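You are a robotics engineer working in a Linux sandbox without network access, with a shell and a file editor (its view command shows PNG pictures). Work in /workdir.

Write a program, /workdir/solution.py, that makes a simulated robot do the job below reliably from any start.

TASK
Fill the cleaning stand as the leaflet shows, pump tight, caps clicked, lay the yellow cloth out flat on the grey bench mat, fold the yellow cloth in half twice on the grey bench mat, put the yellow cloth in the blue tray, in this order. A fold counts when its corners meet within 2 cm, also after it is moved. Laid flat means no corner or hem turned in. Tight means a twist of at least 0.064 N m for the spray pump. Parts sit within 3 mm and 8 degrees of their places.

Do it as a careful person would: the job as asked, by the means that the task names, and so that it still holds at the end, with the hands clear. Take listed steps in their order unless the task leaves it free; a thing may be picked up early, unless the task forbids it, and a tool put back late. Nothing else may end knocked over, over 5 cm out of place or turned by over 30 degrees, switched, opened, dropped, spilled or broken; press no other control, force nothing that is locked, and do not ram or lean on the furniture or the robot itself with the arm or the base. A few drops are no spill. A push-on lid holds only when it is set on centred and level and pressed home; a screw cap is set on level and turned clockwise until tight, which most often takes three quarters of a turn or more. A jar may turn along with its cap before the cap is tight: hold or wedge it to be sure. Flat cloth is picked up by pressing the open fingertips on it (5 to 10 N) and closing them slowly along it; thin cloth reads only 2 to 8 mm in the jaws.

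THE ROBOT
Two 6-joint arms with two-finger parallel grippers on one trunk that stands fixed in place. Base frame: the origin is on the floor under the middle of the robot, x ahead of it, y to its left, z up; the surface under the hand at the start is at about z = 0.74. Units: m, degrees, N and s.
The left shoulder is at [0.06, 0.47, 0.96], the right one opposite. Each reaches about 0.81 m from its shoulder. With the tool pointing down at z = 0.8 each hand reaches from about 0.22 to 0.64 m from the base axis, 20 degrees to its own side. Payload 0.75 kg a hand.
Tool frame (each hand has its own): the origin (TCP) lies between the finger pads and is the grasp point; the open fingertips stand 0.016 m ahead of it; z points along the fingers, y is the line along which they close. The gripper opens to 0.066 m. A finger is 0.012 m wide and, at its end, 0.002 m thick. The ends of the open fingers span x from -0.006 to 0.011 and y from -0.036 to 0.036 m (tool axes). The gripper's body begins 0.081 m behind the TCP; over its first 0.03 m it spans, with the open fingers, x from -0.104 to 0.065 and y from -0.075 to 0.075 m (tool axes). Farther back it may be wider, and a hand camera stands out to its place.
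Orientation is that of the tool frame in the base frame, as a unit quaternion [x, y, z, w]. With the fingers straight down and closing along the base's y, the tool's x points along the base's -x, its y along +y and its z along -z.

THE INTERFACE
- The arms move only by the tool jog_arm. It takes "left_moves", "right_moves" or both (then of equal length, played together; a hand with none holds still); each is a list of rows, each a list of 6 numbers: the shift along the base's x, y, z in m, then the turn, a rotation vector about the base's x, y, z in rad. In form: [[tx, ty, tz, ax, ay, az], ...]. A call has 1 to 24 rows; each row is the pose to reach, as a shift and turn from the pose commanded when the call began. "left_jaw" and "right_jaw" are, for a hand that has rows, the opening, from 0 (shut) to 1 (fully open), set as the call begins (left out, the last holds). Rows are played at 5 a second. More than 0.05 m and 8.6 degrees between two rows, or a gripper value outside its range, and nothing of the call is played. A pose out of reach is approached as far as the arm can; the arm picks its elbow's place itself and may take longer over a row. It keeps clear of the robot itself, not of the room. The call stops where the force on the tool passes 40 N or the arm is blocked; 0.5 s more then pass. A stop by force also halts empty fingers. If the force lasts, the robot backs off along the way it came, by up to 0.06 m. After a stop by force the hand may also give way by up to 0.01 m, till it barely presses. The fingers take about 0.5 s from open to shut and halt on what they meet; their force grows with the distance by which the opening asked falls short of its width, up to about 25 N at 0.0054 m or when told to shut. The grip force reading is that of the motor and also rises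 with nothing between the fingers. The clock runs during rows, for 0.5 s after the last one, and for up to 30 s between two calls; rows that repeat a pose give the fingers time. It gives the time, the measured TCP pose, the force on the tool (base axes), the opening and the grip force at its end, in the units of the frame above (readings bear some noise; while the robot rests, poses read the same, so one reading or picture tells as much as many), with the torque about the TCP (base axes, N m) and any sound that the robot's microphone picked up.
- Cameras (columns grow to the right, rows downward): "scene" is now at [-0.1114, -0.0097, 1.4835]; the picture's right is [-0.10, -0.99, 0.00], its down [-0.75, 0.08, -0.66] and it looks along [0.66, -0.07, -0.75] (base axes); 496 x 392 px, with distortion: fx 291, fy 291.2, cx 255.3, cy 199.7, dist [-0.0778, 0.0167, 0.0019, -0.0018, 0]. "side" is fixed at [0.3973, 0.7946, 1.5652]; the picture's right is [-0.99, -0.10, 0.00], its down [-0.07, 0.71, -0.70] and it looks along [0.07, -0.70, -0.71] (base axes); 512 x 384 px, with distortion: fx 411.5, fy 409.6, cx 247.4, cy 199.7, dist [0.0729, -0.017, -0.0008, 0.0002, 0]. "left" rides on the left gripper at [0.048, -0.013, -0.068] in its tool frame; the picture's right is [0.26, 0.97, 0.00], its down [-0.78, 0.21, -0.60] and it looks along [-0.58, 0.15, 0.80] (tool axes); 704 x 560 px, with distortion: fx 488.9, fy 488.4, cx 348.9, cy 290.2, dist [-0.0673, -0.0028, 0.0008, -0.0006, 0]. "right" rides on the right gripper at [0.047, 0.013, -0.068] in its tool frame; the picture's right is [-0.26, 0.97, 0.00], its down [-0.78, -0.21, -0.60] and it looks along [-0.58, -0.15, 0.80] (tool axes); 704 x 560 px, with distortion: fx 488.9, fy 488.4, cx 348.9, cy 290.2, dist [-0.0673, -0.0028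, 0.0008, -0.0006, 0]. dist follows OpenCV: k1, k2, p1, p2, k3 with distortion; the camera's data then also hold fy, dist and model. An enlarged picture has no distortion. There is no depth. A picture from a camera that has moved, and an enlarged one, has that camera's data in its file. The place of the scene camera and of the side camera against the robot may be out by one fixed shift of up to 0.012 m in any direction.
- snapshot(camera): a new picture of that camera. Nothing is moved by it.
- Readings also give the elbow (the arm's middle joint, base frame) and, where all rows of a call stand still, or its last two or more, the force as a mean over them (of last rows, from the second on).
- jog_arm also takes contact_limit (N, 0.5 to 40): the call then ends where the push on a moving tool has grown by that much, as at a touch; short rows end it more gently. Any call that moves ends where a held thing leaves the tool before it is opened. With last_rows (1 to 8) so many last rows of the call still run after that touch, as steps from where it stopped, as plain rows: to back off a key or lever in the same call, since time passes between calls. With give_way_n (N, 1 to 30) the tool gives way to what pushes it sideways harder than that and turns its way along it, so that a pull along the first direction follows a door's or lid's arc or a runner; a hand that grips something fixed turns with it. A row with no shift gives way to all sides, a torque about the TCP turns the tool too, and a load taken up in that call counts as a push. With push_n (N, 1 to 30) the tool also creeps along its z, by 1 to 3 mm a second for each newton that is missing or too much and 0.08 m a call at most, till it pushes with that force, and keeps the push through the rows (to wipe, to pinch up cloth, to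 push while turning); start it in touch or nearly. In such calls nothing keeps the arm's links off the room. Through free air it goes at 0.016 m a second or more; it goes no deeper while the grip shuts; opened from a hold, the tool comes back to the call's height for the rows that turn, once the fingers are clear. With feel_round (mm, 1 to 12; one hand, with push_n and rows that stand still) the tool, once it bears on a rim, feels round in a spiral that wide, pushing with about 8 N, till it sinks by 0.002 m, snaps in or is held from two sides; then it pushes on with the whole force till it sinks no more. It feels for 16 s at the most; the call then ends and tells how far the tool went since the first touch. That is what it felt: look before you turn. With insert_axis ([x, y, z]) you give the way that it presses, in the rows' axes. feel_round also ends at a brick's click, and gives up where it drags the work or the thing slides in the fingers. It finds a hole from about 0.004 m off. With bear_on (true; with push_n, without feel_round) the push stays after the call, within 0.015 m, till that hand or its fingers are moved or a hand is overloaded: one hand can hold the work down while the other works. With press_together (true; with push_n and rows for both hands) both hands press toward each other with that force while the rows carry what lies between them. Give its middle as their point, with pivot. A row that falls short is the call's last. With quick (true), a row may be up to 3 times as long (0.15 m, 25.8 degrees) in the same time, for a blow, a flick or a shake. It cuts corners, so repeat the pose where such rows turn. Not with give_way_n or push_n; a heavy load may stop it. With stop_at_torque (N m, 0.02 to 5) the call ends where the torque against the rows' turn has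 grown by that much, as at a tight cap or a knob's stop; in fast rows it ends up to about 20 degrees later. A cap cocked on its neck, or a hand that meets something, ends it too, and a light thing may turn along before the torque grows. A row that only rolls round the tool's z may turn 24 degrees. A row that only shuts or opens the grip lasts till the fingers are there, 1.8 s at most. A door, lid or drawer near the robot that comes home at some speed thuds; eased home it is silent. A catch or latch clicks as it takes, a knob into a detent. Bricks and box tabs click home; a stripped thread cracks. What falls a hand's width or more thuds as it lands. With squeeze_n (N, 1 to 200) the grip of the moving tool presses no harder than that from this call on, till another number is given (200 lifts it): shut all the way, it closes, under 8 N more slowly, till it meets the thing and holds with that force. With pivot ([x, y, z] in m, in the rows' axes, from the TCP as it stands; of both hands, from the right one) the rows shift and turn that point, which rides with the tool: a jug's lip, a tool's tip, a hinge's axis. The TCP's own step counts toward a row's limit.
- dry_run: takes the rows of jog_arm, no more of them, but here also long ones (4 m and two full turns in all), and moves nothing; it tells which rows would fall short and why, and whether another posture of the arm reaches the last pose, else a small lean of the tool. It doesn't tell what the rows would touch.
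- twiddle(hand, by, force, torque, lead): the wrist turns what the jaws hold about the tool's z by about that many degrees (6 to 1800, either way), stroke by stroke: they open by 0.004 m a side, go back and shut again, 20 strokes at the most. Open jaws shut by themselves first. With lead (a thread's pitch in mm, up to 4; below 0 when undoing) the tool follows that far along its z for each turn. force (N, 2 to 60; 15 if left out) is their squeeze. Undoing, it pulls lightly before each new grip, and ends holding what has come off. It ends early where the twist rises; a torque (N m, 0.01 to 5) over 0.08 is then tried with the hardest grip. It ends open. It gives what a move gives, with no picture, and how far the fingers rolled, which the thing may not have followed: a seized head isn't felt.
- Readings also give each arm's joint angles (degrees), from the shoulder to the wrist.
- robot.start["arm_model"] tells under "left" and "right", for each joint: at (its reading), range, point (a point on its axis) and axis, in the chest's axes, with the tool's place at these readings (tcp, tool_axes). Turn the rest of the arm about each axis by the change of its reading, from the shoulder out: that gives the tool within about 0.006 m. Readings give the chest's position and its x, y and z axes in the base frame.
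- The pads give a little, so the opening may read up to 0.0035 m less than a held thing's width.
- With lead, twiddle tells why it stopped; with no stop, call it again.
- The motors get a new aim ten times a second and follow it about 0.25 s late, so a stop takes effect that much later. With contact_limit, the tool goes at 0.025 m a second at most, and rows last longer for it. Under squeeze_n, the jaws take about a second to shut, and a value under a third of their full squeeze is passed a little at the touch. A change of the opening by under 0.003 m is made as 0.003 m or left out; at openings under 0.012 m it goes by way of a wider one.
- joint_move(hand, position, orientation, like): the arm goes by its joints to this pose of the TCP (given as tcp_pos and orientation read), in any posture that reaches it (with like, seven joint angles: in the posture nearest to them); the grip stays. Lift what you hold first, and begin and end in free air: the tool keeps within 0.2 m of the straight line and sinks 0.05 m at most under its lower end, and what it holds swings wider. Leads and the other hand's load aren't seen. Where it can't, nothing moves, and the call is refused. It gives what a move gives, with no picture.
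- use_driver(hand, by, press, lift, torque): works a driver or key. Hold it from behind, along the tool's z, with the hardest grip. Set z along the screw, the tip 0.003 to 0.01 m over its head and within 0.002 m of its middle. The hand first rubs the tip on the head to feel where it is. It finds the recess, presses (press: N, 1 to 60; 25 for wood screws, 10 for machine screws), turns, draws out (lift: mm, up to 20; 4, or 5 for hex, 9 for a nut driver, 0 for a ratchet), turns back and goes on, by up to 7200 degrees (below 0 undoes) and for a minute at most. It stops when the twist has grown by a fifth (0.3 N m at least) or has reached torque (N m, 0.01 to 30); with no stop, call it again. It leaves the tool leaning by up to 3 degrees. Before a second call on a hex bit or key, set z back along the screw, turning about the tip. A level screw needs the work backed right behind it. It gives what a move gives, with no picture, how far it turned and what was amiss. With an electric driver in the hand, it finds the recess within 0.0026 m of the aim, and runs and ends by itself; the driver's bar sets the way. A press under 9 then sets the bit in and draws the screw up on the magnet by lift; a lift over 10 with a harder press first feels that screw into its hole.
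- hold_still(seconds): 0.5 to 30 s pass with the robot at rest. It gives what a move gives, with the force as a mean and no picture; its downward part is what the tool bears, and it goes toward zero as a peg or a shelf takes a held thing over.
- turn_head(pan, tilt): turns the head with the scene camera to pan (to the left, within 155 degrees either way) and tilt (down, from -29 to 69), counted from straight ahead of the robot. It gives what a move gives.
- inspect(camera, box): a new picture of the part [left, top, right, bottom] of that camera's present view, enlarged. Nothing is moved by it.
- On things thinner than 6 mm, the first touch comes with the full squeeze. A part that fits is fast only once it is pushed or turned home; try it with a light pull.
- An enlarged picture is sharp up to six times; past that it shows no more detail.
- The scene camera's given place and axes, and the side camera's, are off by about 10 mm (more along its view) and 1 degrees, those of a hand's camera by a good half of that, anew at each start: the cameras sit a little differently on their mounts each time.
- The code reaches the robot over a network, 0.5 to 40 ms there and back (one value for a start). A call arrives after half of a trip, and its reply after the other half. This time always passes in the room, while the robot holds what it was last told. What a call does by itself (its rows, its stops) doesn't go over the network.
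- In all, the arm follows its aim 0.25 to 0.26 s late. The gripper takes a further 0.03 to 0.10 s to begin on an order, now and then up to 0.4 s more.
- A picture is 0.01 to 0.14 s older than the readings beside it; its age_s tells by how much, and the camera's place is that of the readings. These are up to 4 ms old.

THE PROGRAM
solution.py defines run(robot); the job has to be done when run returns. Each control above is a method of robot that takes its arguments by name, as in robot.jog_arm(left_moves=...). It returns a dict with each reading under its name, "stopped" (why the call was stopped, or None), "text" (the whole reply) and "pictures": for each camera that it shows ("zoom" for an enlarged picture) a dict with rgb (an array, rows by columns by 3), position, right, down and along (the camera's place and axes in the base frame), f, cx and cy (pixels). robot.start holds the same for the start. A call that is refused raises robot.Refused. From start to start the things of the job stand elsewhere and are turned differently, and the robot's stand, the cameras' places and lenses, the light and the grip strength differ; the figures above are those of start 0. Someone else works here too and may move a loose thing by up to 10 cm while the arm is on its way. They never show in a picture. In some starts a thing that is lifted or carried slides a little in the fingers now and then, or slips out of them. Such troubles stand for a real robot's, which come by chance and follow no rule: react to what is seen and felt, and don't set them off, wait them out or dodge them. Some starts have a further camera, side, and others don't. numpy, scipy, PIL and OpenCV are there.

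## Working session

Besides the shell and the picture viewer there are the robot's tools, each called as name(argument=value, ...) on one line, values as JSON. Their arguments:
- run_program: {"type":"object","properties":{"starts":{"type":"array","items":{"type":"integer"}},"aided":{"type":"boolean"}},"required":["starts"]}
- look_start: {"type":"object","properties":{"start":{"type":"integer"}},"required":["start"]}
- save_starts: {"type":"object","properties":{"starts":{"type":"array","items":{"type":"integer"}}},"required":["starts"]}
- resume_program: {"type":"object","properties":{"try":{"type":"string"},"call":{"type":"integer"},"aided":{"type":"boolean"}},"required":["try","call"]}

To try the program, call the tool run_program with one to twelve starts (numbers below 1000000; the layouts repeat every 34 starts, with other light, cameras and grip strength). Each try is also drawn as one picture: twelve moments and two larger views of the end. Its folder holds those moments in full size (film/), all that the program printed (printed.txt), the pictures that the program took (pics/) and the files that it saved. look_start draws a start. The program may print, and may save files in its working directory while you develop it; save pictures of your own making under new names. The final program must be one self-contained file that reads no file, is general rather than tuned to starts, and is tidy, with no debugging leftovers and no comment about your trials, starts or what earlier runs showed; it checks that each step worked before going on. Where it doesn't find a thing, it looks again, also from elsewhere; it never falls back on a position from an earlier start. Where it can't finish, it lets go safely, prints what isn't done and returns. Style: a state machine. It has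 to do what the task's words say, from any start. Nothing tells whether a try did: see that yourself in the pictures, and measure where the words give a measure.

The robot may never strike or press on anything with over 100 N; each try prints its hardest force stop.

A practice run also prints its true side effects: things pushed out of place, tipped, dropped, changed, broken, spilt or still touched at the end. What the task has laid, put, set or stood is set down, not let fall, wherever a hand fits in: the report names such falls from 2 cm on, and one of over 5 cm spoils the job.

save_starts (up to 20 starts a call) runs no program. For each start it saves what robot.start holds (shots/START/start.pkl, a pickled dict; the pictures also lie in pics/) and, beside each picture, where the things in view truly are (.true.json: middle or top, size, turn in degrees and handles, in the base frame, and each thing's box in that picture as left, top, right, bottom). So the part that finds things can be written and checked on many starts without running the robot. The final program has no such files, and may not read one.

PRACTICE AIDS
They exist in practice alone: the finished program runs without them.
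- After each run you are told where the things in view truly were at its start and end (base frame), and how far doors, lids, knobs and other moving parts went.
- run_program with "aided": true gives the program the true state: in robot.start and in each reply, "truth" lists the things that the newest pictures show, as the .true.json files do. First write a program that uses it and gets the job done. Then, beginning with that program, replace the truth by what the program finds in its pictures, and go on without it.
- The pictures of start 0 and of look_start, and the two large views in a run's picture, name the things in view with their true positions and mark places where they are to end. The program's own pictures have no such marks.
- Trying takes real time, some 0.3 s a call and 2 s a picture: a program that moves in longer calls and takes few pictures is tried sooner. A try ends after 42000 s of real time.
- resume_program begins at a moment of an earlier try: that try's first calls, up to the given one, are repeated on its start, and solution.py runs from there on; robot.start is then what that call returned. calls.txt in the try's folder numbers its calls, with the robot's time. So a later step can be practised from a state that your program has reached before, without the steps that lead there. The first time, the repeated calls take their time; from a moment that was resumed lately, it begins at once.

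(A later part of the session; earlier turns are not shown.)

```bash
cd /workdir/dev; sed -i 's/^\(.*\)$/\1/' tn.py; cat tn.py; cat > t_blow.py <<'E'
import sys,re,glob
from dv import *
np.set_printoptions(precision=1,suppress=True,linewidth=200)
for d in sorted(sum((glob.glob(f'/workdir/runs/{r}_start*') for r in sys.argv[2:]),[])):
    L=open(d+'/notes.txt').read().replace('\n ',' ').split('\n')
    try: R=Run(d.split('/')[-1])
    except Exception: continue
    name=None; out=''
    for l in L:
        m=re.match(r'\[(\d+) (\d+)s\] *(.*)',l)
        if not m: continue
        n,x=int(m.group(1)),m.group(3)
        if x.startswith('STATE'): 
            name=x[12:] if x.startswith('STATE mount') else None
            if name==sys.argv[1]: out+='\n    '
        elif name==sys.argv[1] and re.match(r'caught|in \[',x):
            a=R.L[n][1]['args']; h='left' if 'left_moves' in a else 'right'; T=R.T[n][name]; t=R.tool(n,h)
            if out.endswith('  '): out+='%s lean%d yaw%d bend%d: '%(h[0],angle_between(t.R[:,2],-UP)/DEG,bearing(-t.R[:,0])/DEG,R.q[n][h][2]/DEG)
            out+='%s%s '%(x[0],np.array(re.findall(r'[-\d.]+',x)[:3],float).round().astype(int))+('t%d '%T['tilt'] if x[0]=='i' else '')
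    print(d[14:],out.strip()[:700])
E
python3 t_blow.py 'dust blower' 017 020 021
```

```text
"""notes of a run, one entry a line: nt.py RUN_start from to [pattern]"""
import sys,re
r,s=sys.argv[1].split('_'); a,b=int(sys.argv[2]),int(sys.argv[3]); pat=sys.argv[4] if len(sys.argv)>4 else ''
for l in open(f'/workdir/runs/{r}_start{s}/notes.txt').read().replace('\n ',' ').split('\n'):
    m=re.match(r'\[(\d+) ',l)
    if m and a<=int(m.group(1))<=b and re.search(pat,l): print(re.sub(' +',' ',l.replace('np.float64','').replace('array',''))[:190])
017_start102 l lean18 yaw35 bend18: c[-2  1 -5] i[0 0 2] t2
017_start141 l lean0 yaw-95 bend36: c[-1  1 -5] i[-1  0 -1] t1
017_start192 r lean33 yaw48 bend26: c[ 0 -1 -4] i[ 0  0 -1] t0
017_start62 l lean0 yaw-84 bend15: c[ 1 -3  2] c[ 0 -2  1] i[ 2 -5 10] t5 
    l lean1 yaw-84 bend18: c[-2 -3 -3] i[ 0 -3  3] t10 
    l lean10 yaw84 bend33: c[ 0 -1  2] c[1 0 1] i[5 0 7] t15 c[ 0 -1  1] i[ 3 -4 12] t10 
    l lean11 yaw48 bend29: c[1 0 2] c[2 2 1] i[5 3 2] t13 
    l lean16 yaw-131 bend31: c[-1 -4  2] c[-1 -3  4] c[3 2 2] c[1 0 1] i[ 0 -2  0] t6
017_start76 l lean0 yaw-84 bend21: c[-1 -4  0] i[-2 -3 -2] t18
017_start78 r lean32 yaw48 bend26: c[ 0 -1 -5] i[ 0 -1  0] t0
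017_start80 l lean0 yaw-84 bend49: c[ 0  1 -2] i[1 1 0] t1
017_start83 l lean4 yaw96 bend29: c[-1  1 -3] i[-1 -1  1] t0
017_start93 r lean24 yaw48 bend36: c[ 0  0 -4] i[1 1 0] t1
020_start110 
020_start139 
020_start148 l lean0 yaw-83 bend50: c[1 0 1] i[0 0 3] t2
020_start161 
020_start175 
020_start50 
020_start66 
020_start96 
021_start112 r lean35 yaw48 bend32: c[2 0 5] c[-1 -1 -3] i[ 0 -1  1] t1
021_start39 l lean0 yaw-96 bend37: c[-1  0 -2] i[-1  0  1] t0
021_start50 l lean24 yaw95 bend22: c[ 0  0 -2] i[ 0 -1  2] t2
021_start62 l lean0 yaw-84 bend19: c[-1 -2 -5] i[ 0 -3  3] t11 c[ 1 -1  5] 
    l lean1 yaw-83 bend15: c[ 0 -1 -1] i[ 0 -5  8] t15 
    l lean1 yaw-84 bend18: c[-4 -2 -8] i[-1 -2 -1] t7 
    l lean8 yaw83 bend35: c[-1 -4  2]
021_start66 l lean20 yaw108 bend32: c[-1  1 -4] i[ 0 -1  1] t2
021_start87 l lean11 yaw95 bend36: c[-1  1 -4] i[ 1 -1 -2] t0
021_start91 l lean0 yaw72 bend46: c[-1  1 -3] i[0 0 1] t1
021_start97 
```

```bash
cd /workdir/dev; sed -i "s/and re.search(pat,l): print/and re.search(pat,l) and not re.search(r'< \\\\w+ . stops so far',l): print/" tn.py; python3 tn.py 021_62 546 560; python3 - <<'E'
from dv import *
R=Run('021_start62'); np.set_printoptions(precision=1,suppress=True)
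print([n for n in R.shots() if 545<n<586])
for n in range(548,561): T=R.T[n]['dust blower']; print(n,R.L[n][0],T['centre'],T['tilt'],R.tool(n,'left').p*1e3,R.w[n]['left'],R.L[n][1].get('left_contact_force'))
ims=[bgr(R.view(n)) for n in (550,551,555,556,559,560)]
cv2.imwrite('/tmp/m.png',mont(ims,3,520,list('abcdef')))
E
```

```text
[546 636s] < jog_arm | stops so far: 5, the hardest at 40 N
[546 636s] at [0.88 0.42 1.86]
[547 638s] < jog_arm | stops so far: 5, the hardest at 40 N
[547 638s] width 40.300000000000004 45.193291582274725
[548 640s] < jog_arm | stops so far: 5, the hardest at 40 N
[548 640s] STATE mount dust blower
[549 644s] < jog_arm | stops so far: 5, the hardest at 40 N
[551 644s] sight 0.8125 0.8810975609756098 [ 1.92 -2.07 0.24] [-1.56 2.11 -1.22]
[551 644s] in hand 0.9121951219512195 [-0.32 0.19 0.18] 0.4490741227135986
[551 644s] ranged [0.81 0.83] [ 0.16 -0.18 0.41]
[552 647s] < jog_arm | stops so far: 5, the hardest at 40 N
[552 647s] caught [-0.77 -1.92 -5.22]
[553 648s] < jog_arm | stops so far: 5, the hardest at 40 N
[553 648s] in [-0.04 -3.47 2.94] -2.2999999999999963
[554 650s] < jog_arm | stops so far: 5, the hardest at 40 N
[556 650s] sight 0.734375 0.8910256410256411 [ 3.1 -1.36 -0.06] [-2.09 1.6 -1.68]
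[556 650s] in hand 0.6313756613756614 [ 5.44 0.77 -9. ] 11.291191606395305
[556 650s] ranged [0.41 0.78] [-0.63 1.12 0.43]
[557 652s] < jog_arm | stops so far: 5, the hardest at 40 N
[557 652s] caught [ 0.97 -0.71 5.41]
[558 654s] < jog_arm | stops so far: 5, the hardest at 40 N
[560 654s] sight 0.8387096774193549 0.8958333333333334 [0.78 0.13 0.12] [-0.8 -0.11 -0.67]
[560 654s] in hand 0.7433155080213903 [-0.09 0.97 0.07] 0.6775738143355026
[560 654s] ranged [0.59 0.89] [0.18 0.43 1.81]
[560 654s] Trouble in mount: the dust blower needs another grip.
[560 654s] STATE recover dust blower
[550, 551, 555, 556, 559, 560, 562, 566, 570, 571, 572, 574, 579, 580, 584, 585]
548 jog_arm [0.448, 0.258, 0.829] 0 [443.2 260.7 824.2] 0.0394 [-1.9, 2.7, -9.5]
549 jog_arm [0.547, 0.132, 0.849] 0 [541.3 131.3 845.7] 0.0394 [-20.5, 15.7, 0.4]
550 snapshot [0.547, 0.132, 0.849] 0 [541.3 131.3 845.7] 0.0394 None
551 inspect [0.547, 0.132, 0.849] 0 [541.3 131.3 845.7] 0.0394 None
552 jog_arm [0.548, 0.118, 0.822] 11 [543.4 123.4 809.4] 0.0371 [5.4, -4.6, 5.6]
553 jog_arm [0.549, 0.116, 0.815] 11 [544.1 121.9 802.6] 0.0371 [1.2, -1.5, 9.1]
554 jog_arm [0.549, 0.121, 0.851] 11 [544.5 125.4 839.5] 0.0368 [4.9, -4.4, -6.7]
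555 snapshot [0.549, 0.121, 0.851] 11 [544.5 125.4 839.5] 0.0368 None
556 inspect [0.549, 0.121, 0.851] 11 [544.5 125.4 839.5] 0.0368 None
557 jog_arm [0.552, 0.123, 0.825] 1 [546.2 126.3 811.8] 0.0371 [13.1, -8.6, 16.3]
558 jog_arm [0.552, 0.125, 0.845] 1 [545.6 128.3 833.6] 0.0368 [-5.6, 3.0, -6.8]
559 snapshot [0.552, 0.125, 0.846] 1 [545.6 128.3 833.6] 0.0368 None
560 inspect [0.552, 0.125, 0.847] 1 [545.6 128.3 833.6] 0.0368 None
```

View /tmp/m.png

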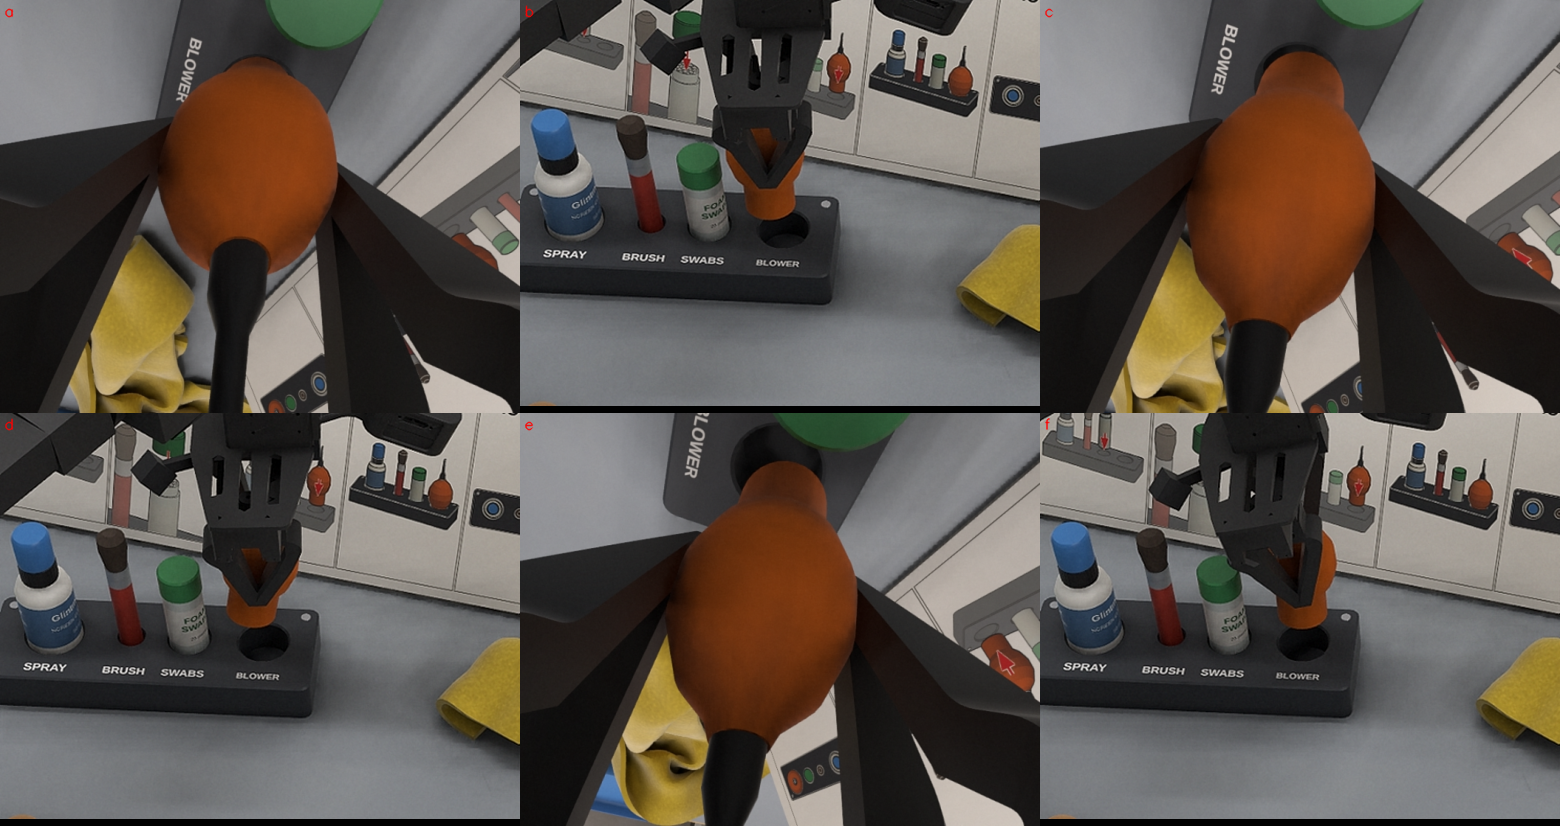

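```bash
cd /workdir/dev; sed -i "s/r'< \\\\w+ . stops so far'/'< .{0,12}stops so far'/" tn.py; grep -n "stops so" tn.py | cut -c1-150; for s in 112 97 66; do echo == $s; python3 tn.py 021_$s 0 3000 'Trouble' | grep -v tighten; done; python3 t_blow.py 'swab tube' 017 020 021
```

```text
6:    if m and a<=int(m.group(1))<=b and re.search(pat,l) and not re.search('< .{0,12}stops so far',l): print(re.sub(' +',' ',l.replace('np.float64','
== 112
[276 336s] Trouble in mount: the swab tube is not in its place.
[362 440s] Trouble in spread: the cloth has slipped out of the fingers.
[511 627s] Trouble in fold: the left hand cannot hold the cloth where it has to.
[561 704s] Trouble in spread: the move was stopped: stopped in row 18 (right hand): the held thing left the tool; the commanded pose is now the measured one.
== 97
[621 721s] Trouble in mount: the swab tube is not in its place.
== 66
[409 459s] Trouble in mount: the left hand finds no clear route.
[596 702s] Trouble in fold: the left hand cannot hold the cloth where it has to.
017_start102 l lean4 yaw-84 bend25: c[-1  0 -4] i[0 0 0] t0
017_start141 l lean0 yaw-84 bend48: c[-1  1 -2] i[0 0 1] t1
017_start192 l lean20 yaw96 bend32: c[ 1  1 -2] i[ 1 -1  1] t1
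017_start62 l lean0 yaw-83 bend39: c[ 3 -1  6] c[ 0  1 -4] i[0 1 1] t0
017_start76 l lean38 yaw48 bend42: c[ 1  2 -3] i[ 0  1 -1] t1
017_start78 l lean20 yaw96 bend32: c[ 0  1 -4] i[0 0 0] t0
017_start80 l lean0 yaw-96 bend58: c[ 0  0 -3] i[0 0 1] t0
017_start83 l lean0 yaw-84 bend34: c[ 0  1 -2] i[0 0 1] t0
017_start93 r lean33 yaw60 bend29: c[-1  1 -4] i[0 1 1] t3
020_start110 l lean38 yaw48 bend42: c[0 0 4] c[1 0 6] c[0 0 2] c[ 0 -2  6] c[3 0 5] c[ 1 -2  7] c[ 1 -1  5] 
    l lean38 yaw48 bend41: c[1 0 5] c[ 1 -3  8] c[ 2 -2  6] c[1 0 7] c[0 1 7] c[2 1 7] c[ 3 -3 15] 
    l lean0 yaw-96 bend42: c[-1  0  0] i[ 1 -1  3] t1
020_start139 
020_start148 l lean0 yaw-96 bend59: c[ 0  0 -1] i[1 0 2] t1
020_start161 
020_start175 l lean0 yaw-84 bend49: c[-1  0 -1] i[0 0 3] t1
020_start50 
020_start66 
020_start96 l lean0 yaw-83 bend39: c[ 0 -2  2] c[ 6 -3 14] c[ 3 -2 14] c[2 0 6] c[ 0 -1  7] c[0 0 6] c[ 4 -2 12] 
    l lean0 yaw-83 bend39: c[ 0 -1  7] c[ 3 -1 12] c[0 0 4] c[-1 -2  5] c[ 1  0 12] c[1 0 6] c[ 2 -2 12] 
    l lean0 yaw-83 bend39: c[ 1 -1  8] c[1 0 5] c[0 0 2] c[1 0 6] c[ 3 -1  7] c[1 1 7] c[ 5 -3 19]
021_start112 l lean20 yaw84 bend20: c[ 0  0 -4] i[0 0 2] t0
021_start39 l lean0 yaw-84 bend48: c[ 0  1 -1] i[0 1 0] t1
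021_start50 l lean24 yaw-84 bend33: c[ 0  0 -2] i[1 0 1] t0
021_start62 l lean0 yaw-84 bend39: c[-1  0 -3] i[-1  0 -1] t1
021_start66 l lean15 yaw95 bend29: c[-1  0 -5] i[ 1 -1  3] t0
021_start87 l lean0 yaw-95 bend33: c[-1  0 -3] i[ 0  0 -1] t0
021_start91 l lean0 yaw-95 bend53: c[ 0  1 -2] i[-1  1 -1] t0
021_start97 l lean15 yaw96 bend26: c[-1  0 -2] i[0 0 0] t0
```

```bash
cd /workdir/dev; python3 tn.py 021_112 272 290; echo; python3 tn.py 021_97 617 630; echo; python3 tn.py 021_66 400 412;  python3 - <<'E'
from dv import *
ims=[]
for s,ns in ((112,(275,276)),(97,(620,621))):
    R=Run('021_start%d'%s); ims+=[bgr(R.view(n)) for n in ns]
cv2.imwrite('/tmp/m.png',mont(ims,4,400,list('abcd')))
E
```

```text
[272 333s] in [ 0.38 -0.37 2.3 ] 0.0
[276 336s] on seat swab tube 0.8592592592592593 0.0
[276 336s] mounted swab tube 0.0 [ 0.26 -0. -0.81] 0.3542379585381054
[276 336s] Trouble in mount: the swab tube is not in its place.
[276 336s] STATE recover swab tube
[279 340s] < joint_move | stops so far: 2, the hardest at 40 N
[284 344s] on seat swab tube 0.8551724137931035 0.75864655
[284 344s] STATE choose swab tube
[284 344s] STATE fetch green cap
[286 347s] hover green cap 0.916030534351145 [ 0.08 -0.44 -0.27]
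[287 348s] at [-0.59 0.67 0.7 ]
[288 350s] width 24.400000000000002 25.2
[289 351s] STATE mount green cap

[617 719s] in [ 0.12 -0.01 0.06] 0.0
[621 721s] on seat swab tube 0.832 0.0
[621 721s] mounted swab tube 0.0 [-0.14 -0.58 -0.97] 0.42595502962193155
[621 721s] Trouble in mount: the swab tube is not in its place.
[621 721s] STATE recover swab tube
[624 726s] < joint_move | stops so far: 5, the hardest at 40 N
[629 729s] on seat swab tube 0.6805555555555556 1.0
[629 729s] STATE choose swab tube
[629 729s] STATE fetch green cap

[400 448s] in [0.14 0.01 1.28] 0.0
[404 451s] on seat dust brush 0.9465648854961832 0.77109593
[404 451s] mounted dust brush 0.9465648854961832 [-0.07 -0.93 0.75] 0.43560093704120423
[404 451s] TRUE dust brush ([0.599, 0.209, 0.8], 0, -148.0, [0.745, 0.855]) None
[404 451s] STATE choose dust brush
[404 451s] STATE fetch swab tube
[406 455s] hover swab tube 0.8314606741573034 [-0.04 0.02 -0.22]
[407 456s] at [ 2.15 -1.64 1.61]
[408 458s] width 22.700000000000003 24.4
[409 459s] STATE mount swab tube
[409 459s] Trouble in mount: the left hand finds no clear route.
[409 459s] STATE recover swab tube
[411 460s] in hand 0.6219512195121951 [-0.13 0.36 -0.12] 0.15454944854119593
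```

View /tmp/m.png

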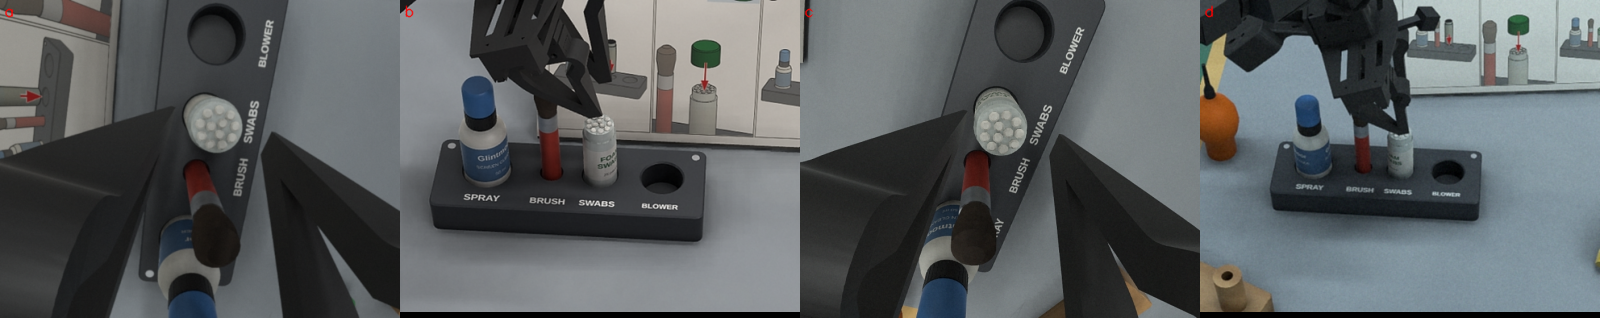

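```bash
cd /workdir/dev; cat > /tmp/fix2.py <<'E'
import sys; sys.path.insert(0,'/workdir/dev')
from ed import *
sub('p65','return thing, edges if colour is None or colour > 0.15 else 0.0','return thing, edges if edges > 0.7 or colour is None or colour > 0.15 else 0.0')
sub('p70','max(0, 36 - q[2]) * 0.7 + max','max(0, 36 - q[2]) * 0.7 + max(0, 28 - q[2]) * 2 + max')
cut('p80','def square_corners(','def sides_of(','''def square_corners(outlines, guesses, inwards, reach, extent):
    """Square corners where most outlines show their hems, and how many hems do; a pair of corners keeps its distance."""
    own, along = np.eye(len(guesses)), unit(guesses[-1] - guesses[0])[:2]
    ties = np.r_[np.kron(0.01 * own, np.eye(2)), np.kron(np.diff(own, axis=0), [0.4 * along, 0.08 * along[::-1] * [1, -1]])]
    corners, hems = guesses, []
    for span in (reach, min(reach, 0.012)):
        hems = []
        for k, outline, side in itertools.product(range(len(own)), outlines, (-1, 1)):
            outward, way = rot_z(side * 135 * DEG) @ inwards[k], rot_z(side * 45 * DEG) @ inwards[k]
            hem = outline.hem_offset(corners[k], outward, way, span, extent + span - 0.012)
            if hem:
                hems.append(np.r_[np.kron(own[k], outward[:2]), hem[0]] / (1 + hem[1] / 0.02))
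        rows = np.array([*np.pad(ties, [(0, 0), (0, 1)]), *hems])
        shifts = least_squares(lambda x: rows @ np.r_[x, -1] / MM, np.zeros(2 * len(own)), loss="soft_l1", f_scale=1.5).x
        corners = corners + np.pad(shifts.reshape(-1, 2), [(0, 0), (0, 1)])
    return corners, len(hems)


''')
sub('p85','''LEVEL_RUN = {1: 0.028, 2: 0.004}  # the held side comes down at 45 degrees, and is drawn level for this last stretch
''','''LEVEL_RUN = {1: 0.028, 2: 0.005}  # the held side comes down at 45 degrees, and is drawn level for this last stretch
HIGHEST_HOLD, FLAP_LEAN, TWO_LAYERS = 0.145, 10 * DEG, 0.006
''')
sub('p85','''    def posed(self, pinches, tips, turning=0.0, upright=True):
        """Tool poses that have the pinched spots at these places, turned by that much; two hands lean apart."""
        middle = np.mean(list(tips.values()), 0)
        for apart in (12, 24, 36) if upright else (0, 8, 16):
            poses = {hand: self.held_at(hand, tips[hand], turn(np.cross(unit(middle - tips[hand]), UP) * apart * DEG)
                                        @ rot_z(turning) @ (tool_down(pinch.yaw) if upright else pinch.tool.R))
                     for hand, pinch in pinches.items()}
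''','''    def posed(self, pinches, tips, turning=0.0, lean=0.0):
        """Tool poses with the pinched spots at these places, turned and leaning over the cloth; two hands lean apart."""
        middle, poses = np.mean(list(tips.values()), 0), {}
        for apart in (12, 24, 36) if len(tips) == 1 or pinches["left"].layers == 1 else (28, 36, 44):
            for hand, pinch in pinches.items():
                R = rot_z(turning) @ turn(np.cross(UP, pinch.inward) * lean) @ tool_down(pinch.yaw)
                poses[hand] = self.held_at(hand, tips[hand], turn(np.cross(unit(middle - tips[hand]), UP) * apart * DEG) @ R)
''')
sub('p85','''        landed, lifted = (self.posed(pinches, {hand: pinch.spot + shift + ahead * x + UP * z for hand, pinch in pinches.items()},
                                     upright=False) for x, z in ((0.18, 0.02), (0, 0.12)))
''','''        landed, lifted = (self.posed(pinches, {hand: pinch.spot + shift + ahead * x + UP * z for hand, pinch in pinches.items()},
                                     lean=lean) for x, z, lean in ((0.18, 0.02, FLAP_LEAN), (0, 0.12, -FLAP_LEAN)))
''')
cut('p85','    def sight_ends(self','    def take_corners(','''    def sight_corners(self, corners, inwards, reach, layers, cameras):
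        """Where corners of the part that lies on the table are, as far as these cameras see them."""
        outlines = []
        for camera in cameras:
            view = self.cell.view(camera, corners if camera == "scene" else None, 0.08)
            with suppress(Trouble):
                outlines.append(Outline(view, layers))
        seen, hems = square_corners(outlines, corners, inwards, reach, 0.04)
        note("  ends", hems, (seen - corners)[:, :2] * 1e3)
        probe("ends", seen)
        return seen

''')
sub('p85','''        note("  flaps", {h: (p.flap * 1e3, p.beside * 1e3, self.cell.arms[h].width * 1e3) for h, p in pinches.items()})
''','''        note("  flaps", {h: (p.flap * 1e3, p.beside * 1e3, self.cell.arms[h].width * 1e3) for h, p in pinches.items()})
        if pinches["right"].layers == 2 and self.cell.arms["right"].width < TWO_LAYERS:
            raise Trouble("the fingers have caught one layer only")
''')
cut('p85','    def short_of(self','        probe("folded"','''    def short_of(self, pinches, ends, back, drag):
        """Tool poses that far short of those from which the held corners drop onto the ends; higher after a drag."""
        layers, along = pinches["left"].layers, unit(ends[1] - ends[0])
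        height = 0.021 + 2 * layers * LAYER + max(back + drag - LEVEL_RUN[layers], 0) * (back > 0)
        tips = {hand: at_height(end + along * (pinch.beside + LEAD * (layers == 1))
                                - folding_way(ends, layers) * (pinch.flap - FLAP_LOSS[layers] + back),
                                TABLE + min(height, HIGHEST_HOLD))
                for (hand, pinch), end in zip(pinches.items(), ends)}
        turning = wrap(bearing(np.cross(UP, along)) - bearing(pinches["left"].inward))
        return self.posed(pinches, tips, turning, FLAP_LEAN * (layers == 2))

    def draw_over(self, pinches, ends, *backs, drag=0.0):
        self.sweep([self.short_of(pinches, ends, back, drag) for back in backs], 0.013)

    def land_sheet(self, pinches, ends):
        """Draw the held side over the lying half, sighting both of its corners on the way; returns them."""
        for reach, backs in ((0.07, [0.125]), (0.025, [0.08, 0.05, 0.028, 0.012, 0])):
            along, way = unit(ends[1] - ends[0]), folding_way(ends, 1)
            ends = self.sight_corners(ends, [unit(along - way), unit(-along - way)], reach, 1, ("scene", *HANDS))
            self.draw_over(pinches, ends, *backs)
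        return ends

    def land_strip(self, pinches, ends, width):
        """Draw the held end over the lying half, and again where that has been dragged along; returns its ends.

        Only the right end has corners. Close above them, the right hand's camera alone can tell how far ahead they are.
        """
        way = pinches["right"].inward
        left = np.cross(UP, way)

        def sighted(reach, *cameras):
            return self.sight_corners(ends[1:], [unit(left - way)], reach, 2, cameras)[0] - ends[1]

        ends, drag = np.array([ends[1] + left * width, ends[1]]), 0.0
        for reach, backs in ((0.07, [0.11]), (0.025, [0.08, 0.05, 0.028])):
            ends = ends + sighted(reach, "scene", "right")
            self.draw_over(pinches, ends, *backs)
        ends = ends + way * (sighted(0.02, "right") @ way)
        self.draw_over(pinches, ends, 0.012, 0)
        for _ in range(2):
            dragged = sighted(0.02, "right") @ way
            if dragged < 0.005:
                break
            ends, drag = ends + way * dragged, drag + dragged
            self.draw_over(pinches, ends, 0.04, 0.012, 0, drag=drag)
        return ends

    def fold(self, quad, pinches, waypoints, ends):
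        """Take the near side along the waypoints, and lay it down so that the corners meet."""
        layers = pinches["left"].layers
        note("  FOLD", layers, ends)
        width = self.take_corners(quad, pinches)
        self.sweep(waypoints[:-4], 0.025)
        self.sweep(waypoints[-4:], 0.015)
        ends = self.land_sheet(pinches, ends) if layers == 1 else self.land_strip(pinches, ends, width)
''')
E
python3 /tmp/fix2.py; cat t_cplan.py; cat t_ev.py; cat t_f2.py
```

```text
"""cloth planning on all layouts from true corners"""
from t_plan import *
np.set_printoptions(precision=2,suppress=True,linewidth=200)
sol.note=lambda *a:None
class C:
    def __init__(s,p,e1,e2): s.place=at_height(p,0.743); s.edges=np.array([unit(at_height(e1,0)),unit(at_height(e2,0))]); s.inward=unit(s.edges.sum(0)); s.quality=1
class O:
    def __init__(s,q): s.q=q
    def quad(s): return s.q
class Stop(Exception): pass
class FakeCell:
    class calibration:
        offsets=staticmethod(lambda h:np.zeros(6))
def tilt(P): return '%d'%round(angle_between(P.R[:,2],-UP)/DEG)
def yt(x): return '%d/%s'%(round(bearing(-x.tool.R[:,0])/DEG),tilt(x.tool))
def stop(*a): raise Stop
for s in (map(int,sys.argv[1:]) if len(sys.argv)>1 else range(34)):
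    b,tr=layout(s); T=truth(s); t0=time.time(); b.cell=FakeCell
    for n in MOUNTS: b.things[n].pose=seat_of(n,b.things[MOUNTS[n][0]])
    F=Folder(b); pl=F.work_place(); out='%2d %.2f %.2f pl %.3f %+.3f '%(s,*tr[:2],pl[0],pl[1]-tr[1])
    c=np.array(T['yellow cloth']['own_corners']); a=unit(at_height(c[2]-c[3],0)); n=np.cross(UP,a)
    c3,c2=C(c[3],a,n),C(c[2],n,-a)
    try: p,w=F.plan_hang(pl,c3,c2); out+='|h'
    except Trouble as e: out+='|nohang '+str(e)[4:16]
    for st in (0,1):
        try: p,w=cheapest(F.plan_drag,[(h,pl,c3,st) for h in HANDS])
        except Trouble as e: out+='|nodrag%d'%st
    X,Y=AHEAD,LEFT; q=np.array([pl+Y*0.15,pl-Y*0.15,pl-Y*0.15+X*0.3,pl+Y*0.15+X*0.3])
    try:
        p,w=F.plan_hang(pl,C(q[0],-Y,X),C(q[1],X,Y))
        w=F.plan_lay(p,pl,0.135,0); out+=' lay %.2f '%((w[0]['left']*TIP).p[0]-pl[0])+tilt(w[0]['left'])
        for half in (0.103,0.152): F.level_with(p,pl,half,0,0.15,HANGING+0.055)
        for st in TRAIL: F.posed({'right':p['right']},{'right':pl+st})
    except Trouble as e: out+='|noagain '+str(e)
    try:
        p,w,e=F.plan_first_fold(q); u=unit(e[1]-e[0]); v=np.cross(UP,u)
        out+=' |f1 '+' '.join(yt(x) for x in p.values())+' y%.2f th%d max %d %d '%((e[0]+v*0.075)[1],round(bearing(u)/DEG),*[max(int(tilt(x[h])) for x in w) for h in HANDS])+'rel '+','.join(tilt(x) for x in F.posed(p,{'left':e[0]+u*0.016+v*0.032+UP*0.017,'right':e[1]-u*0.016+v*0.032+UP*0.017},wrap(bearing(u)+np.pi/2)).values())
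        q=np.array([e[0]+v*0.15,e[0],e[1],e[1]+v*0.15])
        p,w,e=F.plan_second_fold(q); out+=' |f2 '+' '.join(yt(x) for x in p.values())+' g%.0f'%(F.arms_gap({h:x.tool for h,x in p.items()},0.045)*1e3)
        q=np.array([e[0]-u*0.15,e[1]-u*0.15,e[1],e[0]]); F.peek=stop; F.open_sides=[-v,u]
        F.stow(O(q))
    except Stop: out+='|stow'
    except Trouble as e: out+=' !'+str(e)
    print(out,'%.1fs'%(time.time()-t0),flush=True)
"""fold geometry from events.pkl: t_ev.py RUN.."""
import sys,glob,pickle
from dv import *
np.set_printoptions(precision=0,suppress=True,linewidth=240)
def events(d):
    try: f=open(d+'/events.pkl','rb')
    except OSError: return []
    E=[]
    while True:
        try: E.append(pickle.load(f))
        except EOFError: return E
def folds(run):
    for d in sorted(glob.glob(f'/workdir/runs/{run}_start*')):
        cur=None
        for e in events(d):
            if e['tag']=='corners': cur=dict(dir=d.split('/')[-1],corners=e,ends=[],layers=e['folds'])
            elif cur is not None:
                if e['tag']=='ends': cur['ends'].append(e)
                else: cur[e['tag']]=e
                if e['tag']=='judge':
                    if 'folded' in cur: yield cur
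                    cur=None
def spread(C): return length((C[:,None]-C[None])[...,:2]).max()*1e3
if __name__=='__main__':
  FF=[r for run in sys.argv[1:] for r in folds(run)]
  for r in FF:
    if r['layers']!=1: continue
    c0,cf,cj=r['corners']['C'],r['folded']['C'],r['judge']['C']; seen=r['corners']['data']
    H=[int(length((c0-c)[:,:2]).argmin()) for c in seen]; rest=[i for i in range(4) if i not in H]; Ly=[rest[int(length(c0[rest]-c0[i]).argmin())] for i in H]
    bias=seen-c0[H]; bias[:,2]=0; ends=r['folded']['ends']; al=unit(ends[1]-ends[0]); way=np.cross(al,UP); F=np.array([al,way])*1e3
    f=lambda v:(v@F.T).ravel(); T=np.array([r['folded']['tips'][h][0] for h in HANDS]); fl=np.array([r['folded']['flap'][h] for h in HANDS])*1e3
    rel=(cj[H]-T+bias)@F.T; rel[:,0]+=fl[:,1]; rel[:,1]-=fl[:,0]
    st=''.join('HS'[int(r['taken']['C'][i][2]-r['taken']['tips'][h][0][2]>0.012)] for h,i in zip(HANDS,H))
    print(r['dir'][9:],r['judge']['n'],st,'F1 top-ly',f(cj[H]-cj[Ly]),'d',length((cj[H]-cj[Ly])[:,:2])*1e3,'sighterr',f(ends-r['ends'][-1]['C'][Ly]-bias),'lymv',f(r['ends'][-1]['C'][Ly]-r['ends'][0]['C'][Ly]),f(cf[Ly]-r['ends'][-1]['C'][Ly]),f(cj[Ly]-cf[Ly]),'c-tip',rel.ravel(),'flap',fl[:,0],'z',cj[H,2]*1e3-740)
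  for r in FF:
    if r['layers']!=2: continue
    c0,cf,cj=r['corners']['C'],r['folded']['C'],r['judge']['C']; seen=r['corners']['data'][1]
    o=np.argsort(length((c0-seen)[:,:2])); O,I=sorted(o[:2],key=lambda i:c0[i,2]); B,T=sorted(o[2:],key=lambda i:c0[i,2])
    ends=r['folded']['ends']; al=unit(ends[1]-ends[0]); way=np.cross(UP,al); F=np.array([way,al])*1e3; f=lambda v:F@v
    bias=f(seen)-np.array([min(f(c0[O])[0],f(c0[I])[0]),max(f(c0[O])[1],f(c0[I])[1])]); cl=r['ends'][-1]['C']
    serr=f(ends[1])-bias-np.maximum(f(cl[B]),f(cl[T])); tip=r['folded']['tips']['right'][0]; fl=np.array(r['folded']['flap']['right'])*1e3
    print(r['dir'][9:],r['judge']['n'],'F2 I-O0',f(c0[I]-c0[O]),'T-B0',f(c0[T]-c0[B]),'w',np.array(list(r['taken']['w'].values()))*1e3,'bias',bias,'sighterr',serr,'Bmv',f(cl[B]-r['ends'][0]['C'][B]),f(cf[B]-cl[B]),f(cj[B]-cf[B]),'after-B: T',f(cj[T]-cj[B]),'I',f(cj[I]-cj[B]),'O',f(cj[O]-cj[B]),'I,O-tip-flap',f(cj[I]-tip)+bias-[fl[0],-fl[1]],f(cj[O]-tip)+bias-[fl[0],-fl[1]],'max %.0f'%spread(cj))
"""t_f2.py RUN..: every second-fold trial, step by step (mm; along the fold way, then along the far side)"""
import sys,glob
from t_ev import *
def trials(run):
    for d in sorted(glob.glob(f'/workdir/runs/{run}_start*')):
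        cur=None; var=None
        for e in events(d)+[dict(tag='corners',folds=0)]:
            if e['tag']=='variant': var=e
            elif e['tag']=='corners':
                if cur and cur['ends']: yield cur
                cur=dict(dir=d.split('/')[-1],corners=e,ends=[],var=var) if e['folds']==2 else None
            elif cur is not None:
                if e['tag']=='ends': cur['ends'].append(e)
                else: cur.setdefault(e['tag'],e)
if __name__=='__main__':
  for run in sys.argv[1:]:
    for r in trials(run):
        c0=r['corners']['C']; seen=r['corners']['data']
        o=np.argsort(length((c0-seen[1])[:,:2])); O,I=sorted(o[:2],key=lambda i:c0[i,2]); B,T=sorted(o[2:],key=lambda i:c0[i,2])
        al=-unit(seen[0]-seen[1]); way=np.cross(UP,al); F=np.array([way,al])*1e3; f=lambda v:F@v
        bias=f(seen[1])-np.array([min(f(c0[O])[0],f(c0[I])[0]),max(f(c0[O])[1],f(c0[I])[1])])
        v=r['var'] or {}; print(r['dir'],r['corners']['n'],v.get('var'),v.get('run'),'w',np.array(list(r['taken']['w'].values()))*1e3,'I-O',f(c0[I]-c0[O]),'T-B',f(c0[T]-c0[B]),'bias',bias)
        for e in [r[k] for k in('pressed','closed','taken') if k in r]:
            tip=e['tips']['right'][0]; C=e['C']; print('   ',e['tag'],'tip z %.0f'%((tip[2]-TABLE)*1e3),'O-tip',f(C[O]-tip)+bias,'%.0f'%((C[O]-tip)[2]*1e3),'I-tip',f(C[I]-tip)+bias,'%.0f'%((C[I]-tip)[2]*1e3))
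        for e in r['ends']+[r[k] for k in('folded','judge') if k in r]:
            tip=e['tips']['right'][0]; C=e['C']
            print('   ',e['tag'],e['n'],'B',f(C[B]-c0[B]),'T-B',f(C[T]-C[B]),'tip-B',f(tip-C[B])-bias,'%.0f'%((tip[2]-TABLE)*1e3),'O-tip',f(C[O]-tip)+bias,'%.0f'%((C[O]-tip)[2]*1e3),'I-tip',f(C[I]-tip)+bias,'%.0f'%((C[I]-tip)[2]*1e3),
                  *(['serr',f(e['data'][1])-bias-np.maximum(f(C[B]),f(C[T]))] if 'data' in e else []))
```

```bash
cd /workdir/dev; python3 - <<'E'
from ed import *
cut('p85','    def posed(self, pinches','            if self.arms_gap(poses, 0.02)','''    def posed(self, pinches, tips, turning=0.0, lean=None):
        """Tool poses that have the pinched spots at these places, turned by that much; two hands lean apart.

        The hands are upright; with a lean over the cloth, they keep the sideways lean of the pinch instead.
        """
        middle = np.mean(list(tips.values()), 0)
        axes = {hand: tool_down(pinch.yaw) if lean is None else pinch.leaning(lean) for hand, pinch in pinches.items()}
        for apart in (12, 24, 36) if lean is None else (0, 8, 16):
            poses = {hand: self.held_at(hand, tips[hand], turn(np.cross(unit(middle - tips[hand]), UP) * apart * DEG)
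                                        @ rot_z(turning) @ R) for hand, R in axes.items()}
''')
sub('p85','''    def shift(self, shift):
        self.spot''','''    def leaning(self, lean):
        """The tool's axes with its body that far over the cloth."""
        return turn(np.cross(UP, self.inward) * (self.step / self.opening + lean)) @ self.tool.R

    def shift(self, shift):
        self.spot''')
sub('p85','return self.posed(pinches, tips, turning, FLAP_LEAN * (layers == 2))','return self.posed(pinches, tips, turning, FLAP_LEAN if layers == 2 else None)')
s=open('t_cplan.py').read()
s=s.replace("        offsets=staticmethod(lambda h:np.zeros(6))","        joints_for=staticmethod(inverse)")
s=s.replace("        q=np.array([e[0]-u*0.15","        for bk in (0.11,0.05,0): P=F.short_of(p,e,bk,0); out+=' '+','.join('%d'%round(np.arcsin(-x.R[:,2]@u)/DEG) for x in P.values())\n        q=np.array([e[0]-u*0.15")
open('t_cplan.py','w').write(s)
s=open('dv.py').read()
s=s.replace("s.cal.values=pickle.load(open(cal or s.dir+'/cal.pkl','rb'))","v=pickle.load(open(cal or s.dir+'/cal.pkl','rb')); s.cal.values=v[:30]; s.cal.rise=v[30:].sum()")
s=s.replace("return forward(h,s.q[n][h]+s.cal.offsets(h))","return s.cal.tool_pose(h,s.q[n][h])")
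s=s.replace("hide_pieces(v,P); return v","hide_pieces(v,[p-UP*R.cal.rise for p in P]); return v")
open('dv.py','w').write(s)
s=open('e_probe.py').read()
s=s.replace("v=c.calibration.values; pickle.dump(v,","v=np.r_[c.calibration.values,c.calibration.rise]; note('  rise',v[30]*1e3); pickle.dump(v,")
open('e_probe.py','w').write(s)
E
python3 t_cplan.py 0 1 2 3 5 6 8 10 12 16 18 24 25 28 30 | cut -c1-200
```

```text
 0 0.49 -0.33 pl 0.326 +0.290 |h lay 0.34 50 |f1 -90/4 -90/4 y-0.06 th0 max 50 44 rel 17,19 |f2 -96/28 -82/33 g55 9,9 9,9 9,9|stow 4.6s
 1 0.45 -0.28 pl 0.278 +0.290 |h lay 0.34 35 |f1 -90/4 -90/4 y-0.03 th0 max 41 37 rel 12,16 |f2 70/24 -67/33 g60 15,16 15,16 15,16|stow 2.9s
 2 0.45 -0.43 pl 0.268 +0.280 |nohang cloth is out lay 0.36 60 |f1 -90/4 -90/4 y-0.09 th0 max 53 28 rel 20,7 |f2 -111/28 -67/33 g60 15,16 15,16 15,16|stow 2.2s
 3 0.45 -0.38 pl 0.278 +0.290 |h lay 0.33 48 |f1 -90/4 -90/4 y-0.06 th0 max 44 32 rel 14,10 |f2 -111/28 -67/33 g60 15,16 15,16 15,16|stow 2.7s
 5 0.45 -0.33 pl 0.268 +0.290 |nohang cloth is out lay 0.28 29 |f1 -90/4 -90/4 y-0.09 th0 max 53 28 rel 20,7 |f2 -111/28 -67/33 g60 15,16 15,16 15,16|stow 2.2s
 6 0.40 -0.33 pl 0.263 +0.290 |h lay 0.31 32 |f1 -90/4 -90/4 y-0.06 th0 max 45 32 rel 14,10 |f2 -111/28 -67/33 g60 15,16 15,16 15,16|stow 1.9s
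 8 0.40 -0.43 pl 0.263 +0.290 |nohang cloth is out lay 0.30 49 |f1 -90/4 -90/4 y-0.07 th0 max 49 29 rel 17,17 |f2 -111/28 -67/33 g60 15,16 15,16 10,16|stow 1.8s
10 0.45 -0.48 pl 0.268 +0.290 |nohang cloth is out lay 0.33 65 |f1 -90/4 -90/4 y-0.12 th0 max 64 20 rel 26,10 |f2 -111/28 -67/33 g60 15,16 15,16 9,16|stow 2.3s
12 0.45 -0.28 pl 0.278 +0.290 |h lay 0.33 36 |f1 -90/4 -90/4 y-0.03 th0 max 41 37 rel 12,16 |f2 70/24 -67/33 g60 15,16 15,16 15,16|stow 2.9s
16 0.49 -0.38 pl 0.326 +0.290 |h lay 0.34 59 |f1 -90/4 -90/4 y-0.06 th0 max 50 44 rel 17,19 |f2 -96/28 -82/33 g55 9,9 9,9 9,9|stow 4.5s
18 0.40 -0.43 pl 0.263 +0.290 |nohang cloth is out lay 0.31 49 |f1 -90/4 -90/4 y-0.08 th0 max 53 28 rel 17,7 |f2 -111/28 -67/33 g60 15,16 15,16 4,16|stow 1.6s
24 0.49 -0.33 pl 0.326 +0.290 |h lay 0.34 51 |f1 -90/4 -90/4 y-0.06 th0 max 50 44 rel 17,19 |f2 -96/28 -82/33 g55 9,9 9,9 9,9|stow 4.5s
25 0.45 -0.53 pl 0.278 +0.290 |h lay 0.30 76 |f1 -91/11 -90/4 y-0.15 th-6 max 73 12 rel 35,9 |f2 -104/33 -75/28 g60 9,15 9,15 2,15|stow 3.1s
28 0.45 -0.38 pl 0.268 +0.290 |h lay 0.31 41 |f1 -90/4 -90/4 y-0.06 th0 max 44 32 rel 14,10 |f2 -111/28 -67/33 g60 15,16 15,16 15,16|stow 2.6s
30 0.49 -0.38 pl 0.326 +0.290 |nohang cloth is out lay 0.34 59 |f1 -90/4 -90/4 y-0.06 th0 max 50 44 rel 17,19 |f2 -96/28 -82/33 g55 9,9 9,9 9,9|stow 4.3s
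```

```bash
cd /workdir/dev; python3 - <<'E'
from ed import *
sub('p90','''            except Trouble as trouble:
                note(f"Trouble in {state.__name__}: {trouble}.")
''','''            except Exception as trouble:
                probe("error", trouble)
                note(f"Trouble in {state.__name__}: {trouble}.")
''')
s=open('e_probe.py').read()
s=s.replace("    elif tag=='twist':","    elif tag=='error':\n        if not isinstance(name,Trouble): note('BUG',traceback.format_exc()[-600:])\n    elif tag=='twist':")
open('e_probe.py','w').write(s)
E
cat t_hist.py | head -20; python3 t_hist.py 021 | cut -c1-600; python3 t_hist.py 020 | cut -c1-400
```

```text
"""compact cloth history: t_hist.py RUN [starts]"""
import sys,re,glob
from harness import read_log
import numpy as np
for d in sorted(glob.glob(f'/workdir/runs/{sys.argv[1]}_start*')):
    if len(sys.argv)>2 and d.split('start')[-1] not in sys.argv[2:]: continue
    L=open(d+'/notes.txt').read().replace('\n ',' ').split('\n'); out=[]
    for l in L:
        m=re.match(r'\[(\d+) (\d+)s\] *(.*)',l)
        if not m: continue
        n,t,x=m.groups(); x=x.replace('np.float64','').replace('array','')
        if x.startswith('TRUE judge'): out.append('\n %s J%s'%(n,x.split()[3]) if 0 else '|%s J%s'%(n,x.split()[3]))
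        elif x.startswith('SHAPE'): out.append('/'+re.search(r'area (\S+)',x).group(1)[1:4])
        elif x.startswith('ACTION'): out.append(' '+('P' if x.count('[')>2 else 'S' if 'True' in x else 'D'))
        elif x.startswith('Trouble'): out.append(' !'+x.split(': ')[-1][4:26])
        elif x.startswith('FOLD'): out.append(' F'+x.split()[1])
        elif x.startswith('STATE stow'): out.append(' stow')
        elif x.startswith('no plan'): out.append(' noplan')
        elif x.startswith('The job') or x.startswith('Not done') or x.startswith('Traceback'): out.append(' '+x[:30]+' %ss'%t)
    P=None; mv=[]
112  !stroke was cut short. !swab tube is not in it|332 J0.24/.22 D|350 J0.47/.45 P !cloth has slipped out |377 J0.48/.46 P|410 J0.83/.78 P|441 J1.0/.96 F1|478 J0.52/.47 !left hand cannot hold |526 J0.36/.29 S|547 J0.31/.28 P !held thing left the to|576 J0.25/.22 P|605 J0.78/.73 Not done: lay the cloth out fl 776s TRAY 
39  !stroke was cut short. !stroke was cut short. !stroke was cut short. !stroke was cut short. !stroke was cut short. !stroke was cut short.|394 J0.31/.29 P|430 J0.46/.44 D|451 J0.33/.33 P|482 J0.93/.91 P !cloth is not where it |495 J0.93/.91 P|528 J0.96/.94 F1|567 J0.52/.49 !se was out of reach. !se was out of reach.|605 J0.31/.25 stow|630 J0.38/.33 Not done: lay the cloth out fl 788s TRAY 
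42  !se was out of reach. Traceback (most recent call la 11s TRAY 
50  !spray pump needs anoth !fingers did not get ro !fingers did not get ro !fingers did not get ro !fingers did not get ro !fingers did not get ro !fingers did not get ro !fingers did not get ro !fingers did not get ro|240 J0.37/.38 P|272 J0.99/.96 F1|309 J0.5/.48 !left hand cannot hold |352 J0.36/.29 S|372 J0.41/.40 P|402 J0.84/.81 P|428 J0.87/.84 P|454 J0.81/.80 D|472 J0.89/.86 P|501 J0.96/.94 P|533 J0.95/.92 Not done: mount the spray pump 786s TRAY 
62  !spray pump is not wher !stroke was cut short. !stroke was cut short. !stroke was cut short. !stroke was cut short. !stroke was cut short. !stroke was cut short. !stroke was cut short. !stroke was cut short. !dust blower needs anot !dust blower needs anot !dust blower does not s !dust blower needs anot Not done: mount the dust blowe 786s TRAY 
66  !stroke was cut short. !stroke was cut short. !left hand finds no cle|494 J0.35/.35 P|528 J0.98/.96 F1|565 J0.52/.48 !left hand cannot hold |611 J0.35/.29 stow|636 J0.46/.41 Not done: lay the cloth out fl 761s TRAY 
87  !stroke was cut short. !stroke was cut short. !stroke was cut short. !stroke was cut short. !stroke was cut short. !stroke was cut short. !stroke was cut short. !stroke was cut short. !stroke was cut short. !stroke was cut short. !stroke was cut short. !stroke was cut short.|466 J0.25/.23 P|496 J0.83/.78 P|525 J1.0/.95 P|557 J0.98/.94 F1|594 J0.52/.47 !left hand cannot hold  Not done: tighten the spray pu 830s TRAY 
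91  !stroke was cut short. !stroke was cut short. !stroke was cut short. !stroke was cut short. !stroke was cut short. !stroke was cut short.|378 J0.23/.22 P !held thing left the to|406 J0.25/.23 P !held thing left the to|445 J0.39/.37 P|474 J0.75/.71 P|505 J1.0/.95 P|535 J1.0/.96 F1|572 J0.52/.48|614 J0.5/.46 !left hand cannot hold  Not done: fold the cloth again 818s TRAY 
97  !stroke was cut short. !stroke was cut short. !stroke was cut short. !fingers did not get ro !stroke was cut short. !stroke was cut short. !swab tube is not in it|667 J0.36/.35 Not done: click the green cap, 769s TRAY 
101  !stand is not in sight. !stand is not in sight. !stand is not in sight. Not done: mount the spray bott 73s TRAY 
110  !dust brush does not go !swab tube does not go  !swab tube does not go  !swab tube is not in it Not done: click the green cap, 545s TRAY 
139  !blue cap does not go i !blue cap does not go i !dust brush does not go !dust brush did not sta !rip on the dust brush  !rip on the dust brush  Not done: mount the dust brush 560s TRAY 
148  !fingers did not close  !green cap does not go  Not done: lay the cloth out fl 438s TRAY 
161  !spray pump does not go !spray pump does not go !pump has slipped in th !pump has slipped in th Not done: mount the blue cap,  531s TRAY 
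175  !pump has slipped in th !dust brush does not go !dust brush does not go !dust brush did not sta !swab tube is not in it Not done: click the green cap, 545s TRAY 
50  !spray bottle does not  !pump has slipped in th !pump has slipped in th !pump has slipped in th !pump has slipped in th !pump has slipped in th Not done: tighten the spray pu 531s TRAY 
66  !spray bottle does not  !pump has slipped in th !pump has slipped in th !dust brush does not go !dust brush did not sta !rip on the dust brush  !rip on the dust brush  !dust brush is not wher !dust brush is not wher Not done: mount the dust brush 531s TRAY 
96  !dust brush does not go !swab tube does not go  !swab tube does not go  !swab tube does not go  Not done: mount the swab tube, 561s TRAY 
```

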